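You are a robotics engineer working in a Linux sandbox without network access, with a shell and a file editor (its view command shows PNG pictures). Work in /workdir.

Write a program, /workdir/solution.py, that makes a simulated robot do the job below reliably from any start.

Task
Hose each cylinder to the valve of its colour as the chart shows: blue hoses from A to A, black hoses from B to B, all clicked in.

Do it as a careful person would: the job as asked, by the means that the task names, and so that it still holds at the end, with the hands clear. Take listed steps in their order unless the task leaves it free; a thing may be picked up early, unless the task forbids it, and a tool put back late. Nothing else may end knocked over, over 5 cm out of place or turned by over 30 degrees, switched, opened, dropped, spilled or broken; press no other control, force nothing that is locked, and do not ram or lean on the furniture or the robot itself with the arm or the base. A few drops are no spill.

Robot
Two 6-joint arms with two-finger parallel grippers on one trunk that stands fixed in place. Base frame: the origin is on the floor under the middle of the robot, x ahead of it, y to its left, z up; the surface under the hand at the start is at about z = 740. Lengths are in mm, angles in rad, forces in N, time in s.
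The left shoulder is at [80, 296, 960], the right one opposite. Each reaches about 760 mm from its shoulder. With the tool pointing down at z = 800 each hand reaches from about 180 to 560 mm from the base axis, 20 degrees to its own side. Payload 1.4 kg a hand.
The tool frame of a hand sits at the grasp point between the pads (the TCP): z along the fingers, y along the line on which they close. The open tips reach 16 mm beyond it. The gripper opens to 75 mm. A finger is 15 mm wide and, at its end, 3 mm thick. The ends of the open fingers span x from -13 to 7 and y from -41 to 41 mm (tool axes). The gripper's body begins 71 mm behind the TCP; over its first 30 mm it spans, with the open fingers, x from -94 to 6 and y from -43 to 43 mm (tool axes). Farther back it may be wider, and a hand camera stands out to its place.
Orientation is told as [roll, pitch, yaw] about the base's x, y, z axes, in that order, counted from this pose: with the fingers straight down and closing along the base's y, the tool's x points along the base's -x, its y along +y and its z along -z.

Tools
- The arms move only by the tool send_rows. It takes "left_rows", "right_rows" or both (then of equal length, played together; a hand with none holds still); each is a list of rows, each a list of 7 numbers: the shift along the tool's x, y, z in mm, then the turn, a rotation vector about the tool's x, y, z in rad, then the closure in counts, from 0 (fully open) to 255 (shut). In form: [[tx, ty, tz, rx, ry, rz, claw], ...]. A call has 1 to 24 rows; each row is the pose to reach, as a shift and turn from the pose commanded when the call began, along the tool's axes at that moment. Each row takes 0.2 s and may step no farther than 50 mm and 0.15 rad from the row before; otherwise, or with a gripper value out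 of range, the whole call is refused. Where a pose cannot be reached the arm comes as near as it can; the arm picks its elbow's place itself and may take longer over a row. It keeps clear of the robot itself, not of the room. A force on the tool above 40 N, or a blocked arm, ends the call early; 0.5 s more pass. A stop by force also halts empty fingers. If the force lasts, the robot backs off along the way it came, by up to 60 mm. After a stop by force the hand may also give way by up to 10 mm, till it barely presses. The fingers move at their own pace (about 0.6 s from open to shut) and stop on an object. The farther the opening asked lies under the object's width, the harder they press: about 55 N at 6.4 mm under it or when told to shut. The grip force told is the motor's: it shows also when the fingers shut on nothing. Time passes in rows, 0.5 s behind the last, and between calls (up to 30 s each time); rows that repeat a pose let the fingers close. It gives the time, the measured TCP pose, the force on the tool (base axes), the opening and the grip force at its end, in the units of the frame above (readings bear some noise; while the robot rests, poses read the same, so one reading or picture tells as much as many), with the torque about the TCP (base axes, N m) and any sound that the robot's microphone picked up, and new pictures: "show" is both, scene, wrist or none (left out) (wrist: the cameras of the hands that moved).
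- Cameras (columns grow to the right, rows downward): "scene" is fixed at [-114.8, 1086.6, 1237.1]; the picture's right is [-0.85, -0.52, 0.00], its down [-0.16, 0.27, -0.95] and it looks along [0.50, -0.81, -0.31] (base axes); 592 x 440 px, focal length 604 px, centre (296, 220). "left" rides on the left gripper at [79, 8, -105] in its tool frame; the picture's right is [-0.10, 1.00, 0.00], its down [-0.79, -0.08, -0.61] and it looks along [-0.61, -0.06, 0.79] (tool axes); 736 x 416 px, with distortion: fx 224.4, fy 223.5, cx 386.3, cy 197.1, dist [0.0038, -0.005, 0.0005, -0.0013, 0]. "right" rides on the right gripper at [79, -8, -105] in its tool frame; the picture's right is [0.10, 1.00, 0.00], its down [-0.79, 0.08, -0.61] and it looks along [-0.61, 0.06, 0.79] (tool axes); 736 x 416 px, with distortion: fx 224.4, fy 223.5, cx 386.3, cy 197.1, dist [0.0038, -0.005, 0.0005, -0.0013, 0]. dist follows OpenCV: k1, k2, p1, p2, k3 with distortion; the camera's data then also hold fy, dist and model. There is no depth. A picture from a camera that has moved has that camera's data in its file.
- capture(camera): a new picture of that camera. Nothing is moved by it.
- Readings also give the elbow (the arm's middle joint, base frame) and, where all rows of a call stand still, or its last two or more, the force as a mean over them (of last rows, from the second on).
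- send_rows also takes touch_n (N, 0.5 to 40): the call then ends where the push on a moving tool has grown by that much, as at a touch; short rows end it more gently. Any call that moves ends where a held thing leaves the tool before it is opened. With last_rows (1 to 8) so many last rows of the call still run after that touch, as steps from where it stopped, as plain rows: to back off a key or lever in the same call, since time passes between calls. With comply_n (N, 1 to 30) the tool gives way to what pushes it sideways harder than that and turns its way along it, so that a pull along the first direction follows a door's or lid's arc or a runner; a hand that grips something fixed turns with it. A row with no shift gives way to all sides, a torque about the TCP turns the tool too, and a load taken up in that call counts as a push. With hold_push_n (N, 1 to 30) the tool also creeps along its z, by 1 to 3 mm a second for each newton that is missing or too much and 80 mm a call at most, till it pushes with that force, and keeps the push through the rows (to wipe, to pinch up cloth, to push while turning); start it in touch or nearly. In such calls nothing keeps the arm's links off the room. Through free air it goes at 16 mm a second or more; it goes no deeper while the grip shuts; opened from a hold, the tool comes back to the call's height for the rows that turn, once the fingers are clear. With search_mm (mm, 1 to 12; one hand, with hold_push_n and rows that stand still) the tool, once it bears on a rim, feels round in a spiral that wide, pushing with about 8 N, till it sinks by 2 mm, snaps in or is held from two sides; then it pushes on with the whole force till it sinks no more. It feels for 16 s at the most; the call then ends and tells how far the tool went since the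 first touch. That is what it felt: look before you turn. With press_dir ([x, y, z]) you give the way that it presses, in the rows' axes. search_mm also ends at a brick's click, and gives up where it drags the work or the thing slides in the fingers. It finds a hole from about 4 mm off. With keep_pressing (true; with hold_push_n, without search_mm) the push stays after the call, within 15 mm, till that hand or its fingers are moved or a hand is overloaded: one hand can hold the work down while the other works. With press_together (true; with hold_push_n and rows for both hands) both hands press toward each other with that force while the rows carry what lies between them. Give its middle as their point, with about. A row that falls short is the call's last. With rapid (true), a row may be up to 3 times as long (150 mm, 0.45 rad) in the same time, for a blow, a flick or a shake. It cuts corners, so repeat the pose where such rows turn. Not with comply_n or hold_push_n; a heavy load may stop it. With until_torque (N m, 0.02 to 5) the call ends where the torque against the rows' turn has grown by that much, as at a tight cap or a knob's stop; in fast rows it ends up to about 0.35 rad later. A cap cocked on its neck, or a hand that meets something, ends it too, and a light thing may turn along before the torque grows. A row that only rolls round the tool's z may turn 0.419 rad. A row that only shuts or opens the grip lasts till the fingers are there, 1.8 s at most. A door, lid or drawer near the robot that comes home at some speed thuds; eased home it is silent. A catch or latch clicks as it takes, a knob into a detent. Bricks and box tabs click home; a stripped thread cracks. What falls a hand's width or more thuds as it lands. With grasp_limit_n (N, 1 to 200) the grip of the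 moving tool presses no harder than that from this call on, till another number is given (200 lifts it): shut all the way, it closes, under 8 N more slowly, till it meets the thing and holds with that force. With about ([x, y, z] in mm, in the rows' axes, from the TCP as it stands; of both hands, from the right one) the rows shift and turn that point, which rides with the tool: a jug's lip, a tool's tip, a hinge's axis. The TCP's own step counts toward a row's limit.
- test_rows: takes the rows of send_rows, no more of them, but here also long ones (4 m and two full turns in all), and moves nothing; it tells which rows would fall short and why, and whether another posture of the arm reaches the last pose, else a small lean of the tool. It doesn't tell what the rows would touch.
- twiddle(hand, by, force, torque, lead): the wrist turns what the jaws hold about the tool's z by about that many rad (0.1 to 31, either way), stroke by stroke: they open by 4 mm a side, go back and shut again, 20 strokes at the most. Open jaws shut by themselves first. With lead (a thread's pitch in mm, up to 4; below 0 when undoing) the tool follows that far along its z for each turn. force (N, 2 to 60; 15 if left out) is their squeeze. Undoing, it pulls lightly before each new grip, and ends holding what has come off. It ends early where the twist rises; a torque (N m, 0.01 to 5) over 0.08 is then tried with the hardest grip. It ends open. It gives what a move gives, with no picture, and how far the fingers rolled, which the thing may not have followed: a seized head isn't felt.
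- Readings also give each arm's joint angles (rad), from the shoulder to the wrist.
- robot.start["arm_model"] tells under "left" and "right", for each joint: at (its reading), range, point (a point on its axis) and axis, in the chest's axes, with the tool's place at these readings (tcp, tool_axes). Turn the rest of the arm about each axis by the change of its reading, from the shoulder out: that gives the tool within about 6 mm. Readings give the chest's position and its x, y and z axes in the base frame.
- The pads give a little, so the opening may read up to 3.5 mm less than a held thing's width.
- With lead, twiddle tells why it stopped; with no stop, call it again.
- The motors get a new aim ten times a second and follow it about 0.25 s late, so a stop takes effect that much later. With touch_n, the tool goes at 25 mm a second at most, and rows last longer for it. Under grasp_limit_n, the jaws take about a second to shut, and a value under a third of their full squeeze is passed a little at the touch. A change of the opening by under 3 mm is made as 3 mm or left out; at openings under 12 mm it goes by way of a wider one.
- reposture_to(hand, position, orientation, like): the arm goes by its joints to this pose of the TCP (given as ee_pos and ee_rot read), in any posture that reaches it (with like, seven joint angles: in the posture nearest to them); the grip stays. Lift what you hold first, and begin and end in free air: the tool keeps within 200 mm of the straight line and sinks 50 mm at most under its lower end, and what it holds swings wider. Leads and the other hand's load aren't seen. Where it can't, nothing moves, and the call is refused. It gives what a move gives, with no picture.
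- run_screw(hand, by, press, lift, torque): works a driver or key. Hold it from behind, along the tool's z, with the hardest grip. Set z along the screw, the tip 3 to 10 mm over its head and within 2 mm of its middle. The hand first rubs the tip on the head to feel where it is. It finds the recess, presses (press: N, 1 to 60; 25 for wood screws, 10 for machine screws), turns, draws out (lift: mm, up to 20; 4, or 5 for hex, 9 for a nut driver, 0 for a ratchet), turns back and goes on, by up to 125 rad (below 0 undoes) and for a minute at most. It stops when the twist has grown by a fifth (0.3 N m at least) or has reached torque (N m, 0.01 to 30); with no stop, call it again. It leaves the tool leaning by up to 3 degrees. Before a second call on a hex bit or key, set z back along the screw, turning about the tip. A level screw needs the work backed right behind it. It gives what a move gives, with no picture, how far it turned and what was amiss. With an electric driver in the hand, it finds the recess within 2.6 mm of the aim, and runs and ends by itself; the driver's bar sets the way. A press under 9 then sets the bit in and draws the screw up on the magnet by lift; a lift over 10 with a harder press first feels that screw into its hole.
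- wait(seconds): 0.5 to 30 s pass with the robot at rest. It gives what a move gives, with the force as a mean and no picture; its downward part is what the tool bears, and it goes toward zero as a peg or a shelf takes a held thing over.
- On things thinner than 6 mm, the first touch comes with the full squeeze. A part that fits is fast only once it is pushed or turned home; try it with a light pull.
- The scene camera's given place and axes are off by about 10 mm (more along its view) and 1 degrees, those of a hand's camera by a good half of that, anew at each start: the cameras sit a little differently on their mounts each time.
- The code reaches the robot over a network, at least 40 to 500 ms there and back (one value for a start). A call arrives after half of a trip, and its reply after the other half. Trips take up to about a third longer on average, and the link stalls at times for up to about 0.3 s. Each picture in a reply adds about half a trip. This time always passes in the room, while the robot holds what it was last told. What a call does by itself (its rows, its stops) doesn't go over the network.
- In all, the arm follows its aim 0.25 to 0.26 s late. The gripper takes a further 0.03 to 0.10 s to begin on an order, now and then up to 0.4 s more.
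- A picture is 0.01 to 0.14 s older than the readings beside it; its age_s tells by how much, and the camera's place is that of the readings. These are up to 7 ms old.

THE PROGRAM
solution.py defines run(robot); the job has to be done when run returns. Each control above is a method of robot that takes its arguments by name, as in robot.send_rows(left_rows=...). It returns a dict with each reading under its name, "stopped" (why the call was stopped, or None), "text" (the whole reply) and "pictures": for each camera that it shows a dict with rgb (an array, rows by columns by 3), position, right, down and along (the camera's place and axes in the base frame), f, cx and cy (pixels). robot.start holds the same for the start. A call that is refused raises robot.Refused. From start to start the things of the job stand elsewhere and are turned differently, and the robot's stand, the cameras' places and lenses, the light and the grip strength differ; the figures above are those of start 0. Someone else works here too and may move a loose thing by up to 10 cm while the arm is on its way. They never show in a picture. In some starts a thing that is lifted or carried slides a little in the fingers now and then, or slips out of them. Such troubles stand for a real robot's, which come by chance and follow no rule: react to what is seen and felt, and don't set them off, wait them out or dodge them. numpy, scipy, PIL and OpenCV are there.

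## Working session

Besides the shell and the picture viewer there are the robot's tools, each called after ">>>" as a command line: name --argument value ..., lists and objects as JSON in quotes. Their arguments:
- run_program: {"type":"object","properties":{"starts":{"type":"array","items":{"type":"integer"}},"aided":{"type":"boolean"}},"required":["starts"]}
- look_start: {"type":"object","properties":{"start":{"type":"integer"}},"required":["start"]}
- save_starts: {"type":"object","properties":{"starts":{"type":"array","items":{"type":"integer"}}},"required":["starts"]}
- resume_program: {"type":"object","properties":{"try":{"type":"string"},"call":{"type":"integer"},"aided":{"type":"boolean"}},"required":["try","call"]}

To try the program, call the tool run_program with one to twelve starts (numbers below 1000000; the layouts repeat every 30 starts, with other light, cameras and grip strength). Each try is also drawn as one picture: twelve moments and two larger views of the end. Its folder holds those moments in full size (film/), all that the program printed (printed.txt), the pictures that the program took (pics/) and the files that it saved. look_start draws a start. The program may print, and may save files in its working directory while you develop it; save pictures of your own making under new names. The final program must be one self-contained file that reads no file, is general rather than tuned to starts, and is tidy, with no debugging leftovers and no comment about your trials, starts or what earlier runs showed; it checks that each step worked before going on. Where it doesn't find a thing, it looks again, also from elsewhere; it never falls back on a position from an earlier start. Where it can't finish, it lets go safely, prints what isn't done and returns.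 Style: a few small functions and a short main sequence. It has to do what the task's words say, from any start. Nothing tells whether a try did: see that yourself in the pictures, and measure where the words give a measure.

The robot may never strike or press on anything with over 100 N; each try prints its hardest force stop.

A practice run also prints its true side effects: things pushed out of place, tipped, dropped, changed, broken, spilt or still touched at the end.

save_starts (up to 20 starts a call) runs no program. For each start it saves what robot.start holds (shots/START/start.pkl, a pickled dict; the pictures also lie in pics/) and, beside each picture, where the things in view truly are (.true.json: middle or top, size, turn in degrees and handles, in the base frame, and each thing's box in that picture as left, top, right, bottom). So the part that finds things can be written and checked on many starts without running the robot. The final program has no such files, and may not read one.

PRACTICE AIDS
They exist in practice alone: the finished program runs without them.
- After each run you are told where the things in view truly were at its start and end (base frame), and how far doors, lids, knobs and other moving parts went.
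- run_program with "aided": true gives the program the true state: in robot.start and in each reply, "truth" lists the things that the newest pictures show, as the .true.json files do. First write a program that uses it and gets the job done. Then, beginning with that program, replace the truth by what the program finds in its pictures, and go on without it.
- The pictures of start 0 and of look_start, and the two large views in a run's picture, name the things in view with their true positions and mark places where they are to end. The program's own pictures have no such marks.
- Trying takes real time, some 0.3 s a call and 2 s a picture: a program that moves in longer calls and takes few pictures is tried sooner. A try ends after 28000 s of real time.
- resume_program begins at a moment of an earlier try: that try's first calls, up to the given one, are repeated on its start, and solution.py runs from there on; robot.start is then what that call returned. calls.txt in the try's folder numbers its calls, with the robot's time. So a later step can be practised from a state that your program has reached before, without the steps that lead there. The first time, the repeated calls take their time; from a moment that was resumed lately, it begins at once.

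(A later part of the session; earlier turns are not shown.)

```bash
cd /workdir/dev; cat f_fetch.py g_take.py
```

```text
# ---------------------------------------------------------------- fetching a hose from the table

PICK_SLANT = np.radians(56)


class Grip:
    """A plug between the fingers: its pose in the tool frame, and the side to which its hose bends."""

    def __init__(self, arm, plug, bend):
        self.plug, self.bend = plug, bend
        self.plug[1, 3] = arm.middle

    @property
    def slant(self):
        """The angle between the plug and the fingers."""
        return np.arctan2(self.plug[0, 0], self.plug[2, 0])


def grasp(plug, slant, depth, along=-24.0, roll=0.0):
    """Tool pose(s) with the camera on the nipple's side and the plug's axis so deep past the TCP."""
    return plug @ turn(0, roll) @ shift(along, 0, 0) @ aim([0, 0, 0], np.pi, slant - np.pi / 2) @ shift(0, 0, -depth)


def heading_of(plug):
    return np.arctan2(plug[1, 0], plug[0, 0])


def level(heading):
    return np.stack([np.cos(heading), np.sin(heading), 0 * heading], -1)


def trace_hose(view, tube, plug, steps=32):
    """Follows a lying hose from its plug round the bend: points 7 mm apart, and its heading at each."""
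    turns = np.arange(-4, 5) * 0.09
    points, headings = apply(plug, [[[COLLAR, 0, -3.5]]]), np.full((1, 1), heading_of(plug) + np.pi)
    scores = np.zeros(1)
    for k in range(steps):
        ahead = headings[:, -1:] + turns
        spots = points[:, -1:] + 7 * level(ahead)
        gain = scores[:, None] + view.sample(spots, tube) - (8 if k < 14 else 1.5) * turns ** 2
        old, new = np.unravel_index(np.argsort(-gain, None)[:400], gain.shape)
        points, headings = np.c_["1", points[old], spots[old, new, None]], np.c_[headings[old], ahead[old, new]]
        scores = gain[old, new]
    return points[0], headings[0]


class Look:
    """A picture of the table with its lying plugs of one colour, and maps of such hose and of bare mat."""

    def __init__(self, view, colour, centre, half):
        maps, disc = materials(view, colour), cv2.getStructuringElement(cv2.MORPH_ELLIPSE, (13, 13))
        on_mat = ramp(cv2.morphologyEx(maps[..., MAT], cv2.MORPH_CLOSE, disc), 0.8, 1)
        line = ramp(cv2.morphologyEx(np.log(blur(view.rgb[..., 1], 0.8) + 4), cv2.MORPH_BLACKHAT, disc), 0.08, 0.33)
        self.view, self.bare = view, np.minimum(maps[..., MAT], 1 - line)
        self.tube = blur(maps[..., TUBE] if colour == "blue" else np.maximum(line, maps[..., TUBE]) * on_mat, 1.0)
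        found = find_plugs([view], [maps], centre, half, least=0.6)[:10]
        self.plugs = [refine_plug([view], [maps], plug, flat_on_table) for _, plug in found]

    def clutter(self, plug):
        """Square millimetres of other things where the fingers come down beside a plug."""
        across = np.outer([-1, 1], np.arange(12, 21, 2))
        return 4 * ramp(1 - beside(self.view, self.bare, plug, *choices(np.arange(-60, -19, 2), across)), 0.4, 0.8).sum()


class Lying:
    """A hose on the table, traced in a picture from one of its plugs."""

    def __init__(self, look, plug):
        view, self.plug, self.clutter = look.view, plug, look.clutter(plug)
        self.points, self.headings = trace_hose(view, look.tube, plug)
        turned = self.headings[-1] - self.headings[0]
        self.bend, self.seen = np.sign(turned), view.sample(self.points, look.tube) > 0.35
        self.whole = abs(turned) > 1.9 and abs(self.headings[14] - self.headings[0]) < 1.1 and self.seen.mean() > 0.8
        gaps = np.outer([-1, 1], 5 + norm(plug[:3, 3] - view.T[:3, 3]) / 50 + np.array([0, 4, 8])).reshape(6, 1, 1)
        self.alone = view.sample(self.points + gaps * level(self.headings + np.pi / 2), look.bare).min(0) > 0.35
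        self.cost = plug[0, 3] + 2 * min(self.clutter, 100) + 300 * (1 - self.alone.mean())


def pick_poses(plug):
    """Poses to look at a lying plug closely, to hover over it and to grip it."""
    return np.stack([grasp(plug @ shift(back, 0, up), PICK_SLANT, 16.5, -19) for back, up in ((-55, 22), (0, 22), (0, 0))], -3)


def pick_room(arm, plate, plug):
    return arm.room(pick_poses(plug), plate.boxes[1:]).min(-1)


def pick(arm, plate, colour, hose):
    """Takes a lying plug after a close look at it."""
    close = pick_poses(hose.plug)[0]
    arm.open(23)
    arm.travel(arm.near(shift(50 * UP) @ close, plate.boxes, 5), plate.boxes)
    arm.move(close)
    look = Look(arm.view(), colour, apply(hose.plug, [-34, 0, 0]), 20)
    plug = min(look.plugs, key=lambda plug: norm(plug[:3, 3] - hose.plug[:3, 3]), default=None)
    if plug is None or plug[:3, 0] @ hose.plug[:3, 0] < 0.8 or pick_room(arm, plate, plug) < 2:
        raise Mishap("the plug was not where it had been seen")
    _, over, down = pick_poses(plug)
    arm.move(over)
    arm.settle(over, 1.0)
    arm.move(shift(-5 * UP) @ down, step=8)
    arm.open(0)
    miss = (arm.tool - down)[:3, 3]
    dbg('pick', arm.side, plug[:3, 3].round(), 'clutter %.0f %.0f' % (hose.clutter, look.clutter(plug)), 'miss', miss.round(1), arm.width, arm.force)
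    if not (11.6 < arm.width < 15.5 and miss[2] < 1.5):
        raise Mishap("the fingers missed the lying plug")
    arm.grip = Grip(arm, inv(down) @ plug, hose.bend)
    arm.move(*(arm.near(shift(z * UP) @ down, plate.boxes, 5) for z in (60, 170)), step=15)


def free_places(arm, plate, looks, bend):
    """Poses for the plug of a hose to be laid anew: on bare mat and easy to pick, the best first."""
    x, y, heading = choices(np.arange(210, 380, 30), np.arange(60, 400, 40), (1.5, 1.8, 2.1))
    plugs = plug_at(x, arm.sign * y, -arm.sign * heading, np.pi / 2)
    along, across = choices(np.arange(-215, 16, 5), np.arange(-30, 96, 5))
    area = apply(plugs, np.c_[along, -bend * across, 0 * along - 5])
    taken = np.max([look.view.sample(area, look.bare) for look in looks], 0) < 0.5
    room = np.min([pick_room(arm, plate, plugs @ turn(2, off)) for off in (-0.3, 0.3)], 0)
    cost = taken @ np.where(along > -90, 3, 1) + 10 * np.maximum(15 - room, 0) + abs(y - 250) / 4
    return plugs[np.argsort(cost)[:12]]


def plan_drag(arm, plate, looks, hose, tried):
    """Poses to pinch a lying hose, to lead it to a free place and to put it down there; None if it is out of reach."""
    k, flip, lean = choices(np.arange(2, len(hose.points) - 1), (0, np.pi), np.arange(-3, 7) * 0.15)
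    low = np.c_[hose.points[k, :2], TABLE_Z + 16 * np.cos(lean) + 3 * abs(np.sin(lean))]
    pinch, crowded = aim(low, hose.headings[k] + flip, lean), ~(hose.alone[k - 1] & hose.alone[k] & hose.alone[k + 1])
    cost = 2 * abs(k - 24) + 20 * abs(lean) + 100 * crowded + 300 * ~hose.seen[k] + 100 * failures(low, tried)
    for place in free_places(arm, plate, looks, hose.bend):
        down = place @ inv(hose.plug) @ pinch
        lead = shift(20 * place[:3, 0] + 100 * UP) @ down
        poses = np.stack([shift(12 * UP) @ pinch, shift(40 * UP) @ pinch, lead, shift(12 * UP) @ down], 1)
        best = arm.best_of(poses, cost, plate.boxes, 4)
        if best is not None and cost[best] < 300:
            return pinch[best], lead[best], down[best]
    return None


def drag(arm, plate, pinch, lead, down):
    """Lays a hose anew."""
    arm.open(25)
    arm.travel(shift(40 * UP) @ pinch, plate.boxes)
    arm.move(shift(15 * UP) @ pinch)
    arm.settle(shift(15 * UP) @ pinch, 1.0)
    arm.move(shift(-2.5 * UP) @ pinch, step=6)
    arm.open(0)
    dbg('pinch', arm.side, pinch[:3, 3].round(), (arm.tool - pinch)[:3, 3].round(1), arm.width, arm.force, 'to', down[:3, 3].round())
    if arm.width < 2.5:
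        raise Mishap("the fingers missed the hose")
    arm.move(shift(40 * UP) @ pinch, step=15)
    arm.travel(lead, plate.boxes, 25)
    arm.move(shift(8 * UP) @ down, step=12)
    arm.open(25)
    arm.move(arm.near(shift(50 * UP) @ arm.tool, plate.boxes, 5))


def failures(points, tried):
    """How often the fingers have already gone to these points."""
    return sum(norm((points - spot)[..., :2]) < 12 for spot in tried)


def survey(arm, plate, colour, looks, x, y, lean):
    """Adds a look at the table from over a spot; tells the hoses that show in it from a plug to the bend."""
    arm.travel(arm.near(aim([x, y, 950], arm.heading([x, y]) / 2, lean), plate.boxes), plate.boxes)
    looks.append(Look(arm.view(), colour, arm.tool[:3, 3] + [100, 0, 0], 280))
    hoses = [Lying(looks[-1], plug) for plug in looks[-1].plugs]
    for h in hoses: dbg('  plug', h.plug[:3, 3].round(), round(np.degrees(heading_of(h.plug))), 'clutter %.0f seen %.2f alone %.2f turn %.0f' % (h.clutter, h.seen.mean(), h.alone.mean(), np.degrees(h.headings[-1] - h.headings[0])), h.whole, 'room %.0f' % pick_room(arm, plate, h.plug))
    return [hose for hose in hoses if hose.whole]


def fetch(plate, colour, tried):
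    """Ends with a hose of this colour hanging from one hand by a plug, or laid anew where that can be done."""
    own = plate.arms[colour != "blue"]
    for arm in (own, own.other):
        s, looks, hoses = arm.sign, [], []
        y = plate.place[1] * 0.6 + s * 320
        park(arm.other, plate)
        arm.open(75)
        for k, spot in enumerate(((260, y, 0), (370, y, 0), (470, y, 0.25), (260, s * 80, 0), (330, y + s * 170, 0.1),
                                  (500, y - s * 90, 0.5), (490, y + s * 100, 0.45), (260, y + s * 90, -0.25))):
            hoses = sorted(hoses + survey(arm, plate, colour, looks, *spot), key=lambda hose: hose.cost)
            for hose in hoses:
                if (hose.clutter < 30 and (k > 1 or hose.alone.mean() > 0.9) and not failures(hose.plug[:3, 3], tried)
                        and pick_room(arm, plate, hose.plug) > 8):
                    tried.append(hose.plug[:3, 3])
                    return pick(arm, plate, colour, hose)
            for hose in hoses if k > 1 else ():
                poses = plan_drag(arm, plate, looks, hose, tried)
                if poses:
                    tried.append(poses[0][:3, 3])
                    return drag(arm, plate, *poses)
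    raise Mishap("no " + colour + " hose was found within reach")


# ---------------------------------------------------------------- getting both ends into the hands

TAKE_SLANT, TAKE_DEPTH = np.radians(59), 10.0  # at less slant the gripper's body would push the hose away
STANDING_TILT = np.radians(11)  # of the free plug, whose top the hose draws toward the holding hand


def stand(arm, plate):
    """Stands the free plug of the held hose on its nipple in front of the plate; tells about where it is."""
    s, side = arm.sign, -arm.sign * arm.grip.bend
    spot = np.array([plate.place[0] - 150 - 30 * side, 0, TABLE_Z])

    def holding(y, z):
        return aim(spot + [62 * side, s * y, z], -s * np.pi / 2, arm.grip.slant)
    if s * arm.tool[1, 3] > 150:
        arm.travel(arm.near(holding(300 + max(0, s * plate.place[1]), 200), plate.boxes), plate.boxes, 25)
        keep('hang', st=state(plate), side=arm.side, bend=arm.grip.bend); arm.view() #dbg
    arm.travel(arm.near(holding(30, 165), plate.boxes, 0), plate.boxes, 15)
    arm.robot.wait(seconds=1.5)
    keep('hang', st=state(plate), side=arm.side, bend=arm.grip.bend); arm.view() #dbg
    arm.move(holding(30, 90), holding(50, 60), step=8)
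    return spot


def find_standing(arm, plate, colour, spot):
    """Measures the plug that stands near a spot from three sides."""
    arm.open(75)
    views = []
    for yaw in (-0.55, 0.55, 0):
        T = shift(spot) @ turn(2, yaw - arm.sign * np.pi / 2) @ aim([-75, 0, 125], 0, 0.3)
        arm.travel(arm.near(T, plate.boxes, 8), plate.boxes)
        keep('look',st=state(plate),side=arm.side,what='stand',spot=spot) #dbg
        views.append(arm.view())
    maps = [materials(view, colour) for view in views]
    found = find_plugs(views, maps, spot + [0, 15 * arm.sign, 0], 65, np.radians([5, 15, 25, 35]), 0.65)
    dbg('  standing', [(round(f[0], 2), f[1][:3, 3].round().tolist()) for f in found[:3]]); tell(arm.robot, colour)

    def lifted(plug):
        return plug[2, 3] - plug_at(0, 0, 0, np.arccos(np.clip(-plug[2, 0], -1, 1)))[2, 3]

    def prior(plug):
        return [lifted(plug) / 1.2, (arm.sign * plug[1, 0] - STANDING_TILT) / 0.01]
    for _, plug in found[:1]:
        plug = refine_plug(views, maps, refine_plug(views, maps, plug, prior, 40), prior, 40)
        sight = plug[:3, 3] - views[-1].T[:3, 3]
        dbg('  lifted', lifted(plug))
        if abs(lifted(plug)) < 9 and norm((plug - arm.other.tool)[:2, 3]) > 40:
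            return shift(-sight / sight[2] * lifted(plug)) @ plug
    raise Mishap("the free plug was not seen standing")


def take(arm, plate, colour, spot):
    """Grips the standing plug from the side."""
    plug = find_standing(arm, plate, colour, spot)
    at = grasp(plug, TAKE_SLANT, TAKE_DEPTH, roll=np.arange(0, 6.28, 0.1))
    poses = np.stack([at @ shift(15, 0, -35), at], 1)
    best = arm.best_of(poses, 100 * norm(at[:, :2, 1] - [arm.sign, 0]), plate.solid, 0)
    if best is None:
        raise Mishap("the free plug is out of reach")
    before, at = poses[best]
    arm.open(32)
    arm.travel(before, plate.solid, 25)
    arm.settle(before, 1.5)
    arm.move(at, step=8)
    arm.settle(at, 1.5, 2)
    plug = inv(arm.tool) @ plug
    arm.open(0)
    dbg('take', arm.side, (arm.tool @ plug)[:3, 3].round(1), 'axis', (arm.tool @ plug)[:3, 0], 'miss', untwist(inv(at) @ arm.tool).round(2), arm.width)
    if not 11.3 < arm.width < 16.5:
        let_go(arm)
        raise Mishap("the fingers missed the free plug")
    arm.grip = Grip(arm, plug, -arm.other.grip.bend)


def let_go(arm):
    arm.grip = None
    arm.open(28)
    arm.move(arm.tool @ shift(0, 0, -25), shift(60 * UP) @ arm.tool @ shift(0, 0, -25), step=15)


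def put_down(arm, plate):
    """Lays the held hose on the table in front of the plate."""
    s = arm.sign
    place = plug_at(max(plate.place[0] - 170 - 30 * s * arm.grip.bend, 240), s * 150, -s * 1.7, np.pi / 2)
    down = place @ inv(arm.grip.plug)
    arm.travel(arm.near(shift(0, s * 140, 190) @ down, plate.boxes, 5), plate.boxes, 20)
    arm.move(shift(0, s * 50, 50) @ down, shift(8 * UP) @ down, step=15)
    let_go(arm)
```

```bash
cd /workdir/dev; cat h_insert.py i_main.py x_help.py z_dev.py x_lim.py model.py build.sh; cat ev.py n.sh
```

```text
# ---------------------------------------------------------------- plugging in

GRIPPER = np.array([[[-94, -43, -190], [6, 43, -58]], [[-45, -18, -58], [7, 18, 16]], [[6, -15, -135], [105, 15, -100]]])
BLOCKS = np.array([[x, 20, 16, 165] for x in (-56, 0, 56)])  # middles and half sizes of the rows on the plate
STIFFNESS = np.array([80, 80, 80, 10, 10, 10]) * 1000.0  # of the joints, N mm per rad


def slid(view, plug):
    """How far a held plug is out along its axis, told by the step from bright metal to the dark collar."""
    along, across = choices(np.arange(-12, 12.1, 0.25), (-2, -1, 0, 1, 2))
    side = unit(np.cross(plug[:3, 0], plug[:3, 3] - view.T[:3, 3]))
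    points = apply(plug, np.outer(along + HEXAGON, [1, 0, 0])) + np.outer(across, side) + 6 * np.cross(plug[:3, 0], side)
    red = np.log(view.sample(points)[:, 0].reshape(5, -1).mean(0) + 20)
    return np.convolve(red, [1] * 8 + [0] + [-1] * 8, "valid").argmax() * 0.25 - 10


def at_port(port, yaw):
    return shift(PORTS[port]) @ turn(2, yaw)


def holding_at(grip, tilt, offset):
    """The tool's pose (port frame) that has the plug's tip at an offset, the plug tilted with its top forward."""
    T = aim([0, 0, 0], 0, grip.slant - tilt)
    return shift(offset - (T @ grip.plug)[..., :3, 3]) @ T


class Plugging:
    """An arm that brings its plug to a port; offsets count from the port, with x pointing away from the hand."""

    def __init__(self, arm, plate, port, yaw, lean):
        self.arm, self.port, self.on_plate, self.tilt = arm, port, at_port(port, yaw), arm.grip.slant - lean
        self.frame, self.upright, self.clicked = plate.T @ self.on_plate, 0.025, False

    @property
    def plug(self):
        return self.arm.tool @ self.arm.grip.plug

    @property
    def tip(self):
        return (inv(self.frame) @ self.plug)[:3, 3]

    def pose(self, tilt, offset):
        return self.frame @ holding_at(self.arm.grip, tilt, offset)

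    def aims(self, tilt, offset, force=(0, 0, 0)):
        """What the soft joints have to be told so that they hold this pose while the tip exerts this force."""
        q = self.arm.joints_for(self.pose(tilt, offset))
        work = (self.arm.tool_at(q + 1e-4 * np.eye(7, 6)) @ self.arm.grip.plug)[:, :3, 3] @ self.frame[:3, :3] @ force
        return q + (work[:6] - work[6]) / 1e-4 / STIFFNESS

    def play(self, aims):
        drive({self.arm: list(frames(self.arm.base, np.array(aims))[-1])}, pressing=True)
        text = self.arm.reply["text"]
        self.clicked = (self.clicked or "snap" in text) and not re.search(r"\bpop\b", text)

    def ease(self, goal, rows=3, shake=0):
        """Goes to these aims, then shakes the friction out of the joints."""
        start = joints(self.arm.base, self.arm.command)
        rows = max(rows, int(norm(goal - start) / 0.08) + 1)
        dither = np.linspace(0.010, 0.003, shake) * (-1) ** np.arange(shake)
        self.play([*np.linspace(start, goal, rows + 1)[1:], *(goal + dither[:, None]), goal])

    def look(self):
        """Corrects where the port is taken to be, and the plug in the fingers."""
        view = self.arm.view()
        self.arm.grip.plug = self.arm.grip.plug @ shift(slid(view, self.plug), 0, 0)
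        T = self.on_plate @ inv(self.frame) @ view.T
        for reach in (8.0, 3.0):
            ports, pixels = trace_ports(view, T, reach, half_hidden=self.port)
            if len(ports):
                T = camera_from_ports(view, T, ports, pixels, 2, 0.015)
        self.frame = view.T @ inv(T) @ self.on_plate
        self.ports=ports; keep('hover', side=self.arm.side, frame=self.frame, T=view.T, plug=self.plug) #dbg

    def seat(self, aside):
        """Sets the tilted nipple down beyond the hole and draws it back till it drops in; tells whether it did."""
        self.ease(self.aims(self.tilt, [12, aside, 10]))
        self.look()
        if self.port not in self.ports: dbg('PORT NOT SEEN', self.arm.side, self.ports)
        self.ease(self.aims(self.tilt, [12, aside, 2]))
        self.ease(self.aims(self.tilt, [12, aside, 0], -4 * UP))
        self.look()
        top, landed, pull, stalls = self.tip[2], self.plug[2, 3], 3.0, 0
        log = [str(self.tip.round(1))] #dbg
        for _ in range(14):
            last = self.tip
            way = unit([-max(last[0], 3), 1.5 * (aside - last[1]), 0])
            self.ease(self.aims(self.tilt, last + 1.5 * way, pull * way - 4 * UP), 1)
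            self.look()
            moved = norm((self.tip - last)[:2])
            log.append('%.1f:%s%s' % (pull, self.tip.round(1), '' if self.port in self.ports else '?')) #dbg
            stalls = stalls + 1 if moved < 0.5 and self.tip[0] < 5 else 0
            pull += 0.5 * (moved < 1.5)
            if stalls and self.tip[2] < top - 0.8 or stalls > 1 and pull > 4.2 or pull > 6 or self.tip[0] < -7.5:
                break
        self.ease(self.aims(self.upright, self.tip - 2 * UP, -8 * UP), 5, 4)
        dbg('drag', self.arm.side, round(np.degrees(self.arm.grip.slant)), len(self.ports), *log, 'upright %.1f' % (landed - self.plug[2, 3]))
        return self.plug[2, 3] < landed - 2.3

    def find_hole(self):
        for aside in (0, 0, 1.2, -1.2):
            if self.seat(aside):
                return True
            self.lift()
        return False

    def snap(self):
        """Pushes the seated plug; it latches only when quite upright, so the tilt follows the way that it sinks."""
        depths, step = {}, 0
        while len(depths) < 4 and not self.clicked:
            tilt = self.upright + 0.06 * step
            if depths:
                self.ease(self.aims(tilt, self.tip - UP, -8 * UP), 2, 2)
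            tip = self.tip
            self.play([self.aims(tilt, tip - 2 * UP, -push * UP) for push in (12, 16, 19, 22, 24, 25, 20, 14, 8)])
            dbg('pulse', self.arm.side, round(np.degrees(tilt), 1), tip.round(1), self.tip.round(1), self.clicked)
            depths[step] = self.tip[2]
            best = min(depths, key=depths.get)
            step = min((s for s in range(-4, 5) if s not in depths), key=lambda s: abs(s - best))
        self.upright += 0.06 * min(depths, key=depths.get, default=0)
        return self.clicked

    def push_home(self, rounds):
        """Tells whether the seated plug clicked in; between the rounds it is lifted out and seated anew."""
        for k in range(rounds):
            if k:
                self.lift()
            if (k == 0 or self.find_hole()) and self.snap():
                self.unload()
                break
        return self.clicked

    def unload(self):
        self.ease(self.aims(self.arm.grip.slant - np.arccos(-self.arm.tool[2, 2]), self.tip + 3 * UP))

    def lift(self):
        self.unload()
        for pull in range(6, 22, 2):
            if self.clicked:
                self.play([self.aims(self.upright, self.tip, pull * UP)])
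        self.ease(self.aims(0.1, self.tip * [1, 1, 0] + 16 * UP), 3, 2)


def bending(poses, points):
    """The angle by which a hose has to give way to the gripper at the worst of each row of poses."""
    c = apply(inv(poses), points)[..., None, :]
    inside = np.minimum(c - GRIPPER[:, 0], GRIPPER[:, 1] - c).min(-1).max((1, -1))
    return (np.maximum(inside + 12, 0) / (points[:, 2] + 10)).max(-1)


def stances(arm, plate, port, other_port, hoses):
    """Yaws and leans for a hand at a port, and what speaks against each: alone, and with each of the hoses in place."""
    swerve, lean = choices(np.radians(np.arange(-50, 121, 5)), np.radians([38, 42]))
    yaw, tilt = arm.sign * (swerve - np.pi / 2), TAKE_SLANT - lean
    grip = Grip(arm, inv(grasp(np.eye(4), TAKE_SLANT, TAKE_DEPTH)), 0)
    ways = [holding_at(grip, 0 * tilt, [0, 0, -10]), holding_at(grip, tilt, [12, 0, 0])]
    ways += [holding_at(grip, tilt * (1 - z / 155), [0, 0, z]) for z in range(0, 156, 22)]
    poses = at_port(port, yaw)[:, None] @ np.stack(ways, 1)
    other = plate.T @ at_port(other_port, arm.sign * np.pi / 2) @ ways[1][0]
    room = arm.room(plate.T @ poses, plate.solid[2:], other)
    camera = apply(poses[:, 0], [[90, 0, -116]])
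    over_block = (abs(camera[..., :2] - BLOCKS[:, :2]) < BLOCKS[:, 2:] + 16).all(-1).any(-1)
    alone = (500 * over_block + np.maximum(25 - room[:, :3].min(1), 0) ** 2 + 2 * np.maximum(5 - room.min(1), 0)
             + 10 * swerve ** 2 + 500 * (tilt.max() - tilt))
    return np.c_[yaw, lean], alone, {hose: 1000 * bending(poses, arch(hose)[1:-1]) ** 2 for hose in hoses}


def plan(plate, hoses):
    """Orders the hoses, each with a stance for both hands, so that the hands keep clear of those plugged before."""
    ends = {port: stances(arm, plate, port, other, hoses) for hose in hoses for arm, port, other in zip(plate.arms, hose, hose[::-1])}

    def best(port, before):
        stance, alone, with_hose = ends[port]
        cost = alone + sum(with_hose[hose] for hose in before)
        return cost.min(), *stance[cost.argmin()]

    def steps(order):
        return np.array([[best(port, order[:k]) for port in hose] for k, hose in enumerate(order)])
    order = min(permutations(hoses), key=lambda order: (steps(order)[..., 0] ** 2).sum())
    dbg('plan', *['%s %s' % (h, [[int(c), round(np.degrees(y)), round(np.degrees(t))] for c, y, t in x]) for h, x in zip(order, steps(order))])
    return list(zip(order, steps(order)[..., 1:]))


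def raised(T, z):
    return shift(max(0, z - T[2, 3]) * UP) @ T


def withdraw(arm, plate):
    """Takes a hand out of the hoses. It tips forward about its upper edge, so that a hose over that edge slides off."""
    edge, lean = arm.tool @ shift(-94, 0, -85), np.arccos(-arm.tool[2, 2])
    back = -unit(edge[:3, 2] * [1, 1, 0])
    tipped = [edge @ turn(1, pitch) @ shift(94, 0, 85) for pitch in (lean / 2, lean, lean + 0.5)]
    arm.creep(tipped[0])
    for T, aside in ((tipped[1], 0), (tipped[2], 0), (tipped[2], 50), (tipped[2], -50)):
        away = shift(45 * back + 25 * UP) @ T @ shift(0, aside, 0)
        if arm.creep(T) and arm.creep(away) and arm.creep(arm.near(raised(away, plate.place[2] + 180), plate.solid)):
            return
        dbg('withdraw', arm.side, aside)
        arm.other.view(); arm.view() #dbg
    raise Mishap("the " + arm.side + " hand is caught in a hose")


def plug_in(plate, hose, stances):
    """Brings both held plugs to their ports; none is pushed home before both sit in their holes."""
    ends = [Plugging(arm, plate, port, *stance) for arm, port, stance in zip(plate.arms, hose, stances)]
    first, second = sorted(ends, key=lambda end: end.arm.grip.plug[2, 3])
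    height = 170 if plate.hoses else 50
    front = [shift(0, end.arm.sign * 15, 0) @ raised(end.arm.tool, plate.place[2] + height + 20) for end in ends]
    for poses in front, [end.pose(0, [0, 0, height]) for end in ends], [end.pose(end.tilt, [8, 0, 14]) for end in ends]:
        drive({end.arm: end.arm.line(T, step=25, angle=0.08) for end, T in zip(ends, poses)})
    keep('over', st=state(plate)) #dbg
    failed = (next((end for end in (first, second) if not end.find_hole()), None)
              or next((end for end in (first, second) if not end.push_home(3)), None))
    if failed:
        for end in ends:
            end.lift()
    else:
        plate.hoses.append(hose)
    for end in [failed] if failed else ends:
        end.arm.grip = None
        end.arm.open(28)
    keep('open', st=state(plate)) #dbg
    for arm in sorted(plate.arms[::1 if PORT_IS_A[hose[0]] else -1], key=lambda arm: bool(arm.grip)):
        withdraw(arm, plate)
    if failed:
        raise Mishap("a plug did not go into its port")
    return True


# ---------------------------------------------------------------- the job

def attempt(step, *arguments):
    """Runs a step that may fail."""
    try:
        return step(*arguments)
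    except Mishap as mishap:
        pass  # print
        dbg('MISHAP', mishap)
        return mishap


def rise(arm, plate):
    """Lifts a hand clear of the hoses; it keeps a plug that it holds well, and nothing else."""
    if not arm.grip and arm.claw > 200:
        arm.open(25)
    z = plate.place[2] + (250 if arm.grip and arm.tool[0, 3] > plate.place[0] - 80 else 170)
    if arm.tool[2, 3] < z - 30:
        arm.move(arm.near(raised(arm.tool, z), plate.solid, 0), step=25)


def regrip(holder, plate, colour, misses):
    """Gets the free plug into the other hand; where that keeps failing, the hose is laid down to be picked anew."""
    park(holder.other, plate)
    if misses > 2:
        return put_down(holder, plate)
    take(holder.other, plate, colour, stand(holder, plate))


def connect(plate, hose, stances):
    """Fits one hose, going on from whatever the hands hold after a mishap; tells whether it clicked in."""
    colour, tried, misses, outcome = "blue" if PORT_IS_A[hose[0]] else "black", [], 0, None
    for _ in range(24):
        holders = [arm for arm in plate.arms if arm.grip]
        misses = misses + 1 if len(holders) == 1 else 0
        keep('step', st=state(plate)); dbg('STEP', hose, colour, [a.side for a in holders]) #dbg
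        if len(holders) == 2:
            outcome = attempt(plug_in, plate, hose, stances)
        elif holders:
            outcome = attempt(regrip, holders[0], plate, colour, misses)
        else:
            outcome = attempt(fetch, plate, colour, tried)
        for arm in plate.arms if outcome is not None else ():
            if hose in plate.hoses:
                arm.grip = None
            attempt(rise, arm, plate)
        if hose in plate.hoses:
            return outcome is True
        if robot_time() > TLIMIT: raise TimeoutError #dbg
    for arm in plate.arms:
        if arm.grip:
            attempt(put_down if not arm.other.grip else lambda arm, _: let_go(arm), arm, plate)
    return False


def run(robot):
    plate = learn_plate(make_arms(robot))
    keep('cal', st=state(plate)); dbg('plate', plate.place, plate.rms, len(plate.sightings), [round(float(a.middle),1) for a in plate.arms]) #dbg
    for hose, stances in plan(plate, plate.wanted()):
        ok = connect(plate, hose, stances)
        dbg('DONE', hose, ok)
        if robot_time() > TLIMIT - 60: break #dbg
    for arm in plate.arms:
        park(arm, plate)


def state(plate):
    return dict(place=plate.place.copy(),err=[a.error.copy() for a in plate.arms],mount=[a.mount for a in plate.arms],q=[a.q for a in plate.arms],w=[a.width for a in plate.arms],cmd=[a.command for a in plate.arms],
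      grip=[a.grip and dict(vars(a.grip)) for a in plate.arms],hoses=list(plate.hoses),middle=[a.middle for a in plate.arms],colours=np.nanmedian(plate.colours,0))
def things(robot,name): return [t for t in robot.truth or [] if t['name']==name]
def tell(robot,col):
    if robot.truth: dbg('   T',*[(np.array(t['centre'],int).tolist(),t.get('tilt')) for t in robot.truth if t['name']==col+' hose plug' and t['centre'][2]>748])
def look(plate,arm,col,tag=''):
    keep('look',st=state(plate),side=arm.side,what=tag); v=arm.view(); dbg('look',tag,arm.side,arm.tool[:3,3].round(1),arm.width); tell(arm.robot,col); return v
TLIMIT=1e9
def robot_time(): return REC[0].t


import pickle, time, traceback
np.set_printoptions(precision=3, suppress=True, linewidth=220)
LOG=[]; NOTES=[]; REC=[None]
def dbg(*a):
    r=REC[0]
    NOTES.append(('[%d %.0fs] '%(r.n,r.t) if r else '')+' '.join(str(round(x,2)) if isinstance(x,float) else str(x) for x in a))
def keep(tag,**k): LOG.append(dict(tag=tag,n=REC[0].n if REC[0] else 0,**k))
class Rec:
    def __init__(s,robot):
        s.r=robot; s.n=0; s.t=0; s.start=dict(robot.start); s.Refused=robot.Refused; s.truth=s.start.get('truth')
        s.start.setdefault('arm_model',MODEL)
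        LOG.append(s.slim(s.start,'start',{}))
    def slim(s,r,name,kw):
        d={k:v for k,v in r.items()}; d['call']=name; d['n']=s.n; d['kw']=kw
        if 'pictures' in d: d['pictures']={c:{**p,'rgb':cv2.imencode('.png',p['rgb'])[1]} for c,p in d['pictures'].items()}
        return d
    def __getattr__(s,name):
        def f(**kw):
            r=getattr(s.r,name)(**kw); s.n+=1; s.t=r.get('t',s.t)
            if r.get('truth'): s.truth=r['truth']
            LOG.append(s.slim(r,name,kw))
            extra=[l for l in r['text'].split('\n') if not l.startswith(('left_','right_','chest','t:','stops so far','left joints','right joints'))]
            if extra and name!='capture': dbg('  >>',' | '.join(extra)[:300])
            return r
        return f
_run=run
def run(robot):
    REC[0]=Rec(robot); t0=time.process_time()
    try: _run(REC[0])
    except Exception: NOTES.append(traceback.format_exc()); print(traceback.format_exc().strip().split('\n')[-1][:80])
    finally:
        NOTES.append('cpu %.0f'%(time.process_time()-t0))
        pickle.dump(LOG,open('log.pkl','wb')); open('notes.txt','w').write('\n'.join(NOTES)+'\n')
TLIMIT=1400
MODEL={'left': {'at': [-0.68434, 0.07941, 0.0, 1.57272, 1.47568, 1.58458, -0.68138], 'range': [[-2.58309, 3.01942], [-1.53589, 2.05949], [0.0, 0.0], [0.03491, 3.05433], [-1.53589, 1.53589], [0.03491, 3.10669], [-2.05949, 2.05949]], 'point': [[60.0, 300.0, -40.9], [75.5, 312.6, 0.0], [75.5, 312.6, 0.0], [91.8, 325.9, 263.2], [284.7, 483.3, 303.0], [316.1, 509.0, 229.6], [285.6, 484.7, 193.7]], 'axis': [[0.0, 0.0, -1.0], [-0.6322, 0.7748, 0.0], [0.0, 0.0, 0.0], [-0.6322, 0.7748, 0.0], [-0.6322, 0.7748, 0.0], [0.7748, 0.6321, 0.0137], [-0.0019, -0.0193, 0.9998]], 'slides': [False, False, False, False, False, False, False], 'tcp': [241.8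, 487.1, 62.7], 'tool_axes': [[-1.0, -0.0031, -0.002], [-0.0032, 0.9998, 0.0193], [0.0019, 0.0193, -0.9998]]}, 'right': {'at': [-0.47909, 0.10786, 0.0, 1.82212, 1.21161, 1.58441, -0.47944], 'range': [[-2.58309, 3.01942], [-1.53589, 2.05949], [0.0, 0.0], [0.03491, 3.05433], [-1.53589, 1.53589], [0.03491, 3.10669], [-2.05949, 2.05949]], 'point': [[60.0, -300.0, -40.9], [77.8, -309.2, 0.0], [77.8, -309.2, 0.0], [103.0, -322.3, 262.5], [325.2, -437.7, 232.5], [360.3, -456.0, 158.6], [325.0, -438.2, 123.3]], 'axis': [[0.0, 0.0, 1.0], [0.4609, 0.8874, 0.0], [0.0, 0.0, 0.0], [0.4609, 0.8874, 0.0], [0.4609, 0.8874, 0.0], [-0.8874, 0.4609, -0.0001], [-0.0062, -0.0122, -0.9999]], 'slides': [False, False, False, False, False, False, False], 'tcp': [280.2, -439.8, -7.5], 'tool_axes': [[-1.0, -0.0003, 0.0062], [-0.0004, 0.9999, -0.0122], [-0.0062, -0.0122, -0.9999]]}}
#!/bin/sh
cd /workdir/dev; cat "$@" model.py z_dev.py > ../solution.py; python3 -m py_compile ../solution.py; date
# ev.py RUN [starts] : compact event codes
import glob,re,sys
M={'missed the lying':'!pick','not where it had':'!gone','not seen standing':'!stand','missed the free':'!take','did not go into':'!port','found within reach':'!none','missed the hose':'!pinch','caught in a hose':'!CAUGHT','slipped out':'!slip','was stopped':'!STOP','no room':'!room','free plug is out':'!reach','refused':'!REFUSED'}
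for d in sorted(glob.glob('/workdir/runs/%s_*'%sys.argv[1])):
    if len(sys.argv)>2 and d.split('start')[1] not in sys.argv[2:]: continue
    o=[]; hose=None
    for l in open(d+'/notes.txt'):
        m=re.match(r'\[(\d+) (\d+)s\] (.*)',l)
        if not m:
            if 'Error' in l and 'Timeout' not in l: o.append(l.strip()[:80])
            continue
        n,t,b=m.groups(); w=b.split()
        if w[0]=='STEP':
            h=re.search(r'\(.*?\)',b).group().replace(' ','')
            if h!=hose: o.append('\n   %s@%s'%(h,n)); hose=h
        elif w[0]=='pick': o.append('P')
        elif w[0]=='pinch': o.append('D')
        elif w[0]=='take': o.append('T')
        elif w[0]=='drag': o.append(w[1][0]+('+' if float(w[-1])>2.3 else '-'))
        elif w[0]=='pulse': o.append(w[1][0].upper()+('*' if w[-1]=='True' else '.'))
        elif w[0]=='held': o.append('H'+w[1][0])
        elif w[0]=='withdraw': o.append('w'+w[2].split('.')[0])
        elif w[0]=='MISHAP': o.append(next((v for k,v in M.items() if k in b),b[7:30])+'@'+n)
        elif w[0]=='DONE': o.append('=OK' if w[-1]=='True' else '=FAIL')
        elif w[0]=='NOTE': o.append('<'+' '.join(w[1:])+'>')
        elif w[0]=='>>':
            if 'pop' in b: o.append('POP@'+n)
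            if 'thud' in b: o.append('thud')
    r=[]
    for x in o:
        if r and r[-1][0]==x: r[-1][1]+=1
        else: r.append([x,1])
    print(d.split('start')[1],t+'s',' '.join(x+(str(c) if c>1 else '') for x,c in r).replace('P T l+ r+ L* R* =OK','ok').replace('P T r+ l+ R* L* =OK','ok').replace('ok \n  ','ok'))
#!/bin/bash
# n.sh RUN_startS [from to] : compact notes
grep -v '  plug \[\|   T \|colours\|plan \|STEP\|heard' /workdir/runs/$1/notes.txt | awk -v a=${2:-0} -v b=${3:-99999} '{n=substr($1,2)+0} n>=a && n<=b' | sed -E 's/ +/ /g; s/\[ /[/g; s/\.\]/]/g; s/\. / /g' | awk '/ drag /{n=split($0,p,"]"); s=p[1] "]" p[2] "]"; if(n>5) s=s " .." (n-5) ".."; for(i=(n>5?n-2:3);i<n;i++) s=s p[i] "]"; print s p[n]; next} {print}' | cut -c1-${W:-170}
```

```bash
cd /workdir/dev; python3 ev.py 048; grep -n 'held\|crept\|withdraw\|CAUGHT\|caught' /workdir/runs/048_start109/notes.txt; echo; python3 ev.py 047; python3 ev.py 046; ls /workdir/runs | tail -30; cat t25.py t42.py
```

```text
109 1285s 
   (8,6)@3 ok (5,3)@133 ok (0,10)@255 P T r+ l+ R* L* Hr2 w0 Hr w0 Hr w50 Hr w-50 !CAUGHT@377 =FAIL 
   (1,11)@378 D ok (4,2)@529 D2 P !pick@579 D2 P T r+ l+ R.2 R* L* =OK
59:[361 744s]   held right [6, 10, 12, 12, 16]
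60:[363 746s]   held right [16]
61:[363 746s] withdraw right 0
62:[367 748s]   held right [18]
63:[367 748s] withdraw right 0
64:[371 750s]   held right [16]
65:[371 750s] withdraw right 50
66:[375 753s]   held right [16]
67:[375 753s] withdraw right -50
68:[377 753s] MISHAP the right hand is caught in a hose

105 1364s 
   (9,7)@44 P T l+ r+ L* R* Hl w0 Hl w0 Hl w50 Hl w-50 !CAUGHT@185 =FAIL 
   (8,6)@186 P T r+ l+ R.4 r+ R.4 r-4 Hr2 w0 Hr w0 Hr w50 Hr w-50 !CAUGHT@378 T r+ l-4 Hl2 w0 Hl w0 Hl w50 Hl w-50 !CAUGHT@506 !stand@520 !stand@534 D !pinch@560 D !pinch@578 D !pinch@596 D !pinch@614 D !pinch@632 D !pinch@650 D !pinch@668 !gone@681 D !pinch@698 D !pinch@716 D !pinch@733 D !pinch@749 D !pinch@767 D !pinch@782 D !pinch@800 D !pinch@818 =FAIL 
   (5,3)@820 D !pinch@837 D P !pick@875
109 1425s 
   (9,7)@45 ok (8,6)@181 P T r+ l+ R.4 r+ R.4 r+ R.4 Hl2 w0 Hl w0 Hl w50 Hl w-50 !CAUGHT@381 T r+ l-4 Hl2 w0 Hl w0 Hl w50 Hl w-50 !CAUGHT@514 !stand@528 !stand@542 P !pick@570 D !pinch@586 D !pinch@604 D !pinch@621 D !pinch@639 D !pinch@655 D !pinch@673 D !pinch@691 D !pinch@709 D !pinch@727 D !pinch@744 P !pick@760 D P T r+ l+ R.4 r+ R.4 r+ R.4 Hr2 w0 Hr w0 Hr w50 Hr w-50 !CAUGHT@953
113 1372s 
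   (9,7)@43 P T l+ r+ L* R.4 r-3 r+ R.4 r+ R.4 POP@312 Hl w0 Hl w0 Hl w50 Hl w-50 !CAUGHT@365 !stand@378 !stand@392 P T l+ r+ L* R.2 R* Hr2 w0 Hr w0 Hr w50 Hr w-50 !CAUGHT@530 =FAIL 
   (8,6)@532 P T r-4 Hr2 w0 Hr w0 Hr w50 Hr w-50 !CAUGHT@655 T r-4 Hr2 w0 Hr w0 Hr w50 Hr w-50 !CAUGHT@759 T !take@784 T !take@808 !STOP@834 D P T r-4 Hr2 w0 Hr w0 Hr w50 Hr w-50 !CAUGHT@973
68 1365s 
   (9,7)@38 ok (8,6)@165 P T r+ l+ R.4 r+ R.4 r+ R.4 Hl2 w0 Hl w0 Hl w50 Hl w-50 !CAUGHT@365 T r+ l+ R.4 r+ R.4 r+ R.4 Hr2 w0 Hr w0 Hr w50 Hr w-50 !CAUGHT@528 !reach@545 !stand@559 P T r+ l+ R.4 r+ R.4 r+ R.4 Hr Hl2 w0 Hl w0 Hl w50 Hl w-50 !CAUGHT@772 !reach@787 !reach@801 D !pinch@825 D6
74 1355s 
   (9,7)@41 ok (8,6)@180 P T r+ l-2 l+ R.4 r+ R.4 r+ R.4 Hr2 w0 Hr w0 Hr w50 Hr w-50 !CAUGHT@415 !stand@430 !reach@444 P !pick@467 P !pick@485 D !pinch@502 D !pinch@518 D !pinch@536 D !pinch@554 D !pinch@571 D !pinch@589 D !pinch@606 D !pinch@624 D !pinch@642 D !pinch@660 D !pinch@678 D !pinch@696 D !pinch@714 D !pinch@732 D !pinch@750 D !pinch@768 =FAIL 
   (5,3)@770 D P T !take@835 !STOP@860 D !pinch@884 P !pick@898
92 1366s 
   (9,7)@41 ok (8,6)@172 P T r+ l+ R.4 r+ R* L. L* Hl2 w0 Hl w0 Hl w50 Hl w-50 !CAUGHT@320 =FAIL 
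   (5,3)@322 P T !take@363 T l+ r+ L* R* =OK 
   (0,10)@486 P T r+ l+ R* L.4 l-8 POP@828 Hl2 w0 Hl w0 Hl w50 Hl w-50 !CAUGHT@848 !stand@863 !stand@878 D P !pick@930 P !pick@947 D P !pick@982 P !pick@996
96 1301s 
   (9,7)@43 ok (8,6)@169 P T r+ l+ R.4 r+ R.4 r+ R.4 Hr Hl2 w0 Hl w0 Hl w50 Hl w-50 !CAUGHT@374 T r+ l-4 Hl2 w0 Hl w0 Hl w50 Hl w-50 !CAUGHT@504 !stand@518 !stand@532 P !pick@557 P !pick@575 P !pick@595 D !pinch@613 D !pinch@631 D !pinch@649 D !pinch@667 D !pinch@685 D !pinch@702 D !pinch@720 D !pinch@738 D !pinch@756 D !pinch@774 D !pinch@792 D !pinch@809 D !pinch@827 =FAIL
99 1354s 
   (9,7)@46 ok (8,6)@174 P T r+ l+ R.4 r+ R.4 r+ R.4 Hr2 w0 Hr w0 Hr w50 Hr w-50 !CAUGHT@352 T r+ l-4 Hl2 w0 Hl w0 Hl w50 Hl w-50 !CAUGHT@488 !stand@502 !stand@516 !STOP@523 P !pick@545 P !pick@565 P !pick@583 D !pinch@603 D !pinch@621 D !pinch@639 D !pinch@656 D !pinch@674 D !pinch@692 D !pinch@710 D !pinch@728 D !pinch@746 D !pinch@761 D !pinch@779 D !pinch@797 =FAIL 
   (5,3)@799 P T !take@841 T !take@867
102 1521s 
   (8,6)@44 D7 !STOP@199 D3 !pinch@249 D !pinch@267 D !pinch@284 D !pinch@302 D5 !none@440 !none@476 !none@512 !none@548 !none@584 =FAIL 
   (5,3)@584 P T l+ r+ L* !STOP@685 =FAIL 
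   (0,10)@689 !none@725 !none@761 !none@797 !none@833 D P T !STOP@923 r+ l+ !STOP@965 POP@967 r+ l+ R.4 r+ R.4 !port@1045
105 1532s 
   (5,3)@44 ok (0,10)@126 ok (9,7)@224 D3 ok (8,6)@385 D P T r-2 r+ l+ R.4 r+ R.3 R* L* =OK 
   (1,11)@577 D5 P T l+ r+ L. L* R* =OK 
   (4,2)@781 D P T r+ l+ R.4 r+ R.3 !STOP@917 r+ l- l+ R.4 !STOP@1005
109 1581s 
   (5,3)@45 ok (0,10)@129 P T r+ l+ R. R* L* =OK 
   (9,7)@232 ok (8,6)@339 P T r-4 !port@477 T r-2 l+ R.4 r+ R.4 !port@643 T r-4 !port@808 T r-4 !port@941 T r-4 POP@1057 !port@1086 T r-4 !port@1203
113 1569s 
   (5,3)@43 ok (0,10)@129 ok (9,7)@235 ok (8,6)@350 D ok (1,11)@465 D2 !none@542 !none@577 !none@612 !none@647 !none@682 !none@717 !none@752 !none@787 !none@822 !none@857 !none@892 !none@927
68 1566s 
   (5,3)@38 ok (8,6)@127 P T r+ l- l+ R* L* =OK 
   (1,11)@250 P T l+ r+ !STOP@331 POP@332 l+ r-4 Hr2 w-50 Hr2 w50 Hr2 w-85 Hr2 w85 Hr2 !CAUGHT@473 l+ r-4 Hr2 w-50 Hr2 w50 Hr2 w-85 Hr2 w85 Hr2 !CAUGHT@637 l+ r-4 Hr2 w-50 Hr2 w50 Hr2 w-85 Hr2 w85 Hr2 !CAUGHT@807 l+ r-4 Hr2 w-50 Hr2 w50 Hr2 w-85 Hr2 w85 Hr2 !CAUGHT@997 l+ r-4 Hr2 w-50 Hr2 w50 Hr2 w-85 Hr2 w85 Hr2 !CAUGHT@1151 l+ r-4 Hr2 w-50 Hr2 w50 Hr2 w-85 Hr2 w85 Hr2 !CAUGHT@1313
71 1549s 
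   (5,3)@40 P T !take@78 T l+ r+ L* R* =OK 
   (8,6)@160 ok (1,11)@265 P T l+ r+ L. L* R* =OK 
   (0,10)@390 P T !take@429 T !take@451 D P !pick@492 P !pick@505 P T r-3 r+ l- l+ R.4 r+ R.4 !port@713 T r-2 r+ l+ R.4 r+ R.4 !port@855 T r-2 l+ R.4 r+ R.4 !port@1012 T r-4 !port@1119
74 1503s 
   (5,3)@41 P T l+ r+ L.4 l+ L.3 !slip@158 !stand@176 T !take@201 D3 P T l+ r+ L.4 l+ L.4 !port@399 T l+ r+ L* R.4 r+ R.4 r+ !STOP@513 =FAIL 
   (8,6)@517 P T r+ l+ R.4 r+ R* L* =OK 
   (1,11)@660 P T l- l+ r+ L. L* R* =OK 
   (0,10)@812 P T r+ l+ R* L* Hr w-50 Hr w50 Hr2 w-85 =OK 
   (9,7)@975 D2 P POP@1055 !STOP@1055 T !take@1077
81 1511s 
   (5,3)@42 D P T !take@99 T !take@124 P !stand@163 !stand@177 D P !stand@230 !stand@244 D P !stand@296 !stand@310 D2 P !pick@372 D P =FAIL 
   (0,10)@410 ok (9,7)@485 P thud !slip@513 D P !stand@565 T !take@590 P T l+ r+ L* R. R* =OK
92 1502s 
   (5,3)@41 P T l+ r+ L.4 l+ L.4 !port@167 T l+ r+ L* R* =OK 
   (8,6)@236 ok (1,11)@346 P T l- r+ L.4 l+ L* R* =OK 
   (0,10)@482 P T r+ l+ R.4 r+ R.2 R* L* =OK 
   (9,7)@628 D P T l+ r+ L.4 l+ L.4 !port@779 T l+ r+ L.4 l+ L.4 !port@894 T l+ r+ L.4 l- l+ L.4 !port@1021 !stand@1034
95 1503s 
   (5,3)@43 P T !take@77 !stand@91 D2 P !pick@153 D P !pick@188 D3 P !pick@262 D3 P T l+ r+ L* R. R* =OK 
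   (0,10)@410 ok (9,7)@518 D2 ok (8,6)@669 P T r+ l+ R* L* Hr2 w-50 Hr2 w50 Hr2 w-85 Hr2 w85 Hr2 !CAUGHT@814 =FAIL 
   (1,11)@815 !none@851 !none@886 !none@921
96 1638s 
   (5,3)@43 ok (0,10)@132 ok (9,7)@240 P T l+ r+ L* R.3 R* =OK 
   (8,6)@364 P !stand@391 T !take@416 P T r+ l+ R* L* Hr w-50 Hr2 w50 Hr w-85 Hr2 w85 Hr2 !CAUGHT@558 POP@559 =FAIL 
   (1,11)@559 D !pinch@576 D !pinch@591 D P !pick@630 D3 P T l+ r+ !STOP@772 l+ r-4 Hr2 w-50 Hr2 w50 Hr2 w-85 Hr2 w85 Hr2 !CAUGHT@945 l+ r-4 Hl w-50 Hr2 w-50 Hr2 w50 Hr2 w-85 Hr2 w85 Hr2 !CAUGHT@1115
99 1509s 
   (5,3)@46 P T !take@84 T l+ r+ L* R* =OK 
   (0,10)@156 ok (9,7)@265 ok (8,6)@376 P T r+ l+ R.4 r+ R* !STOP@470 =FAIL 
   (1,11)@474 D2 P T l+ r+ L.4 l+ L. !STOP@640 !STOP@657 l-4 Hr2 w-50 Hr2 w50 Hr2 w-85 Hr2 w85 Hr2 !CAUGHT@790 l-4 Hr2 w-50 Hr2 w50 Hr2 w-85 Hr2 w85 Hr2 !CAUGHT@905 l-4 Hr2 w-50 Hr2 w50 Hr2 w-85 Hr2 w85 Hr2 !CAUGHT@1001 l-4 Hl w-50 Hr2 w-50 Hr2 w50 Hr2 w-85 Hr2 w85 Hr2 !CAUGHT@1104
043_start71
043_start72
043_start74
043_start75
043_start79
043_start81
043_start83
044_start68
045_start68
046_start102
046_start105
046_start109
046_start113
046_start68
046_start71
046_start74
046_start81
046_start92
046_start95
046_start96
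046_start99
047_start105
047_start109
047_start113
047_start68
047_start74
047_start92
047_start96
047_start99
048_start109
from view import *
import os
if os.path.exists("/workdir/v/m.png"): os.remove("/workdir/v/m.png")
ims=[]
for a in sys.argv[2:]:
    s,ns=a.split(':')
    S={r['n']:(c,p,r) for c,p,r in shots(sys.argv[1]+'_start'+s)}
    for n in map(int,ns.split(',')):
        n=max(k for k in S if k<=n); c,p,r=S[n]; im=bgr(p); cv2.putText(im,'%s:%d %s'%(s,n,c),(5,15),0,0.5,(0,255,255),1); ims.append(im)
        print(s,n,[(np.array(t['centre'],int).tolist(),t.get('tilt')) for t in r.get('truth',[]) if 'plug' in t['name'] and (abs(t['centre'][1])<150 or t['centre'][2]>750)])
mont(ims,'/workdir/v/m.png',2)
# offline: survey logic on the saved survey pictures of a run
from view import *
import time
G={'dbg':dbg,'keep':keep}
for f in 'a_geom b_kin c_arm d_plate e_plugs f_fetch'.split(): exec(open(f+'.py').read(),G)
globals().update(G)
def setup(d):
    L=load(d); st=[r for r in L if r.get('tag')=='cal'][0]['st']; arms=offline_arms(G,L,st)
    plate=Plate(arms); plate.place=st['place']; return L,arms,plate
def view_at(L,arms,n):
    r=[r for r in L if r['n']==n and r.get('pictures')][0]; side=list(r['pictures'])[0]
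    last=[x for x in L if x['n']<n and x.get('call') in('send_rows','wait')][-1]
    for a in arms: a.note(last)
    arm=arms[side=='right']; return arm,View(r['pictures'][side],arm.tool@arm.eye())
if __name__=='__main__':
    L,arms,plate=setup(sys.argv[1]); col=sys.argv[2]; looks=[]; hoses=[]; ims=[]
    for n in map(int,sys.argv[3].split(',')):
        arm,v=view_at(L,arms,n); lk=Look(v,col,arm.tool[:3,3]+[100,0,0],280); looks.append(lk); m=np.dstack([lk.tube,0*lk.tube,lk.bare]); im=np.ascontiguousarray(np.uint8(v.rgb)[...,::-1]); ims.append(im); len(sys.argv)>4 and ims.append(np.uint8(m*255))
        for p in lk.plugs:
            h=Lying(lk,p)
            print(n,h.plug[:3,3].round(),round(np.degrees(heading_of(h.plug))),'clutter %.0f seen %.2f alone %.2f turn %.0f'%(h.clutter,h.seen.mean(),h.alone.mean(),np.degrees(h.headings[-1]-h.headings[0])),h.whole,'room %.0f'%pick_room(arm,plate,h.plug))
            if h.whole: hoses.append(h)
            if 1:
                for q,a in zip(v.project(h.points),h.alone): cv2.circle(im,tuple(np.int32(q)),1,(255,255,0) if not h.whole else (0,255,255) if a else (0,0,255),-1)
    for h in sorted(hoses,key=lambda h:h.cost)[:1]:
        t=time.time(); P=plan_drag(arm,plate,looks,h,[]); pl=free_places(arm,plate,looks,h.bend)[0]
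        print('drag',h.plug[:3,3].round(),P and [p[:3,3].round() for p in P],pl[:3,3],np.degrees(heading_of(pl)),time.time()-t)
        if P:
            M=P[2]@inv(P[0])
            for v,im in zip([l.view for l in looks],ims):
                for q in v.project(apply(M,h.points)): cv2.circle(im,tuple(np.int32(q)),1,(255,0,255),-1)
                cv2.circle(im,tuple(np.int32(v.project(apply(P[0],[0,0,13])))),6,(255,0,255),1)
    mont(ims,'/workdir/v/m.png',2)
```

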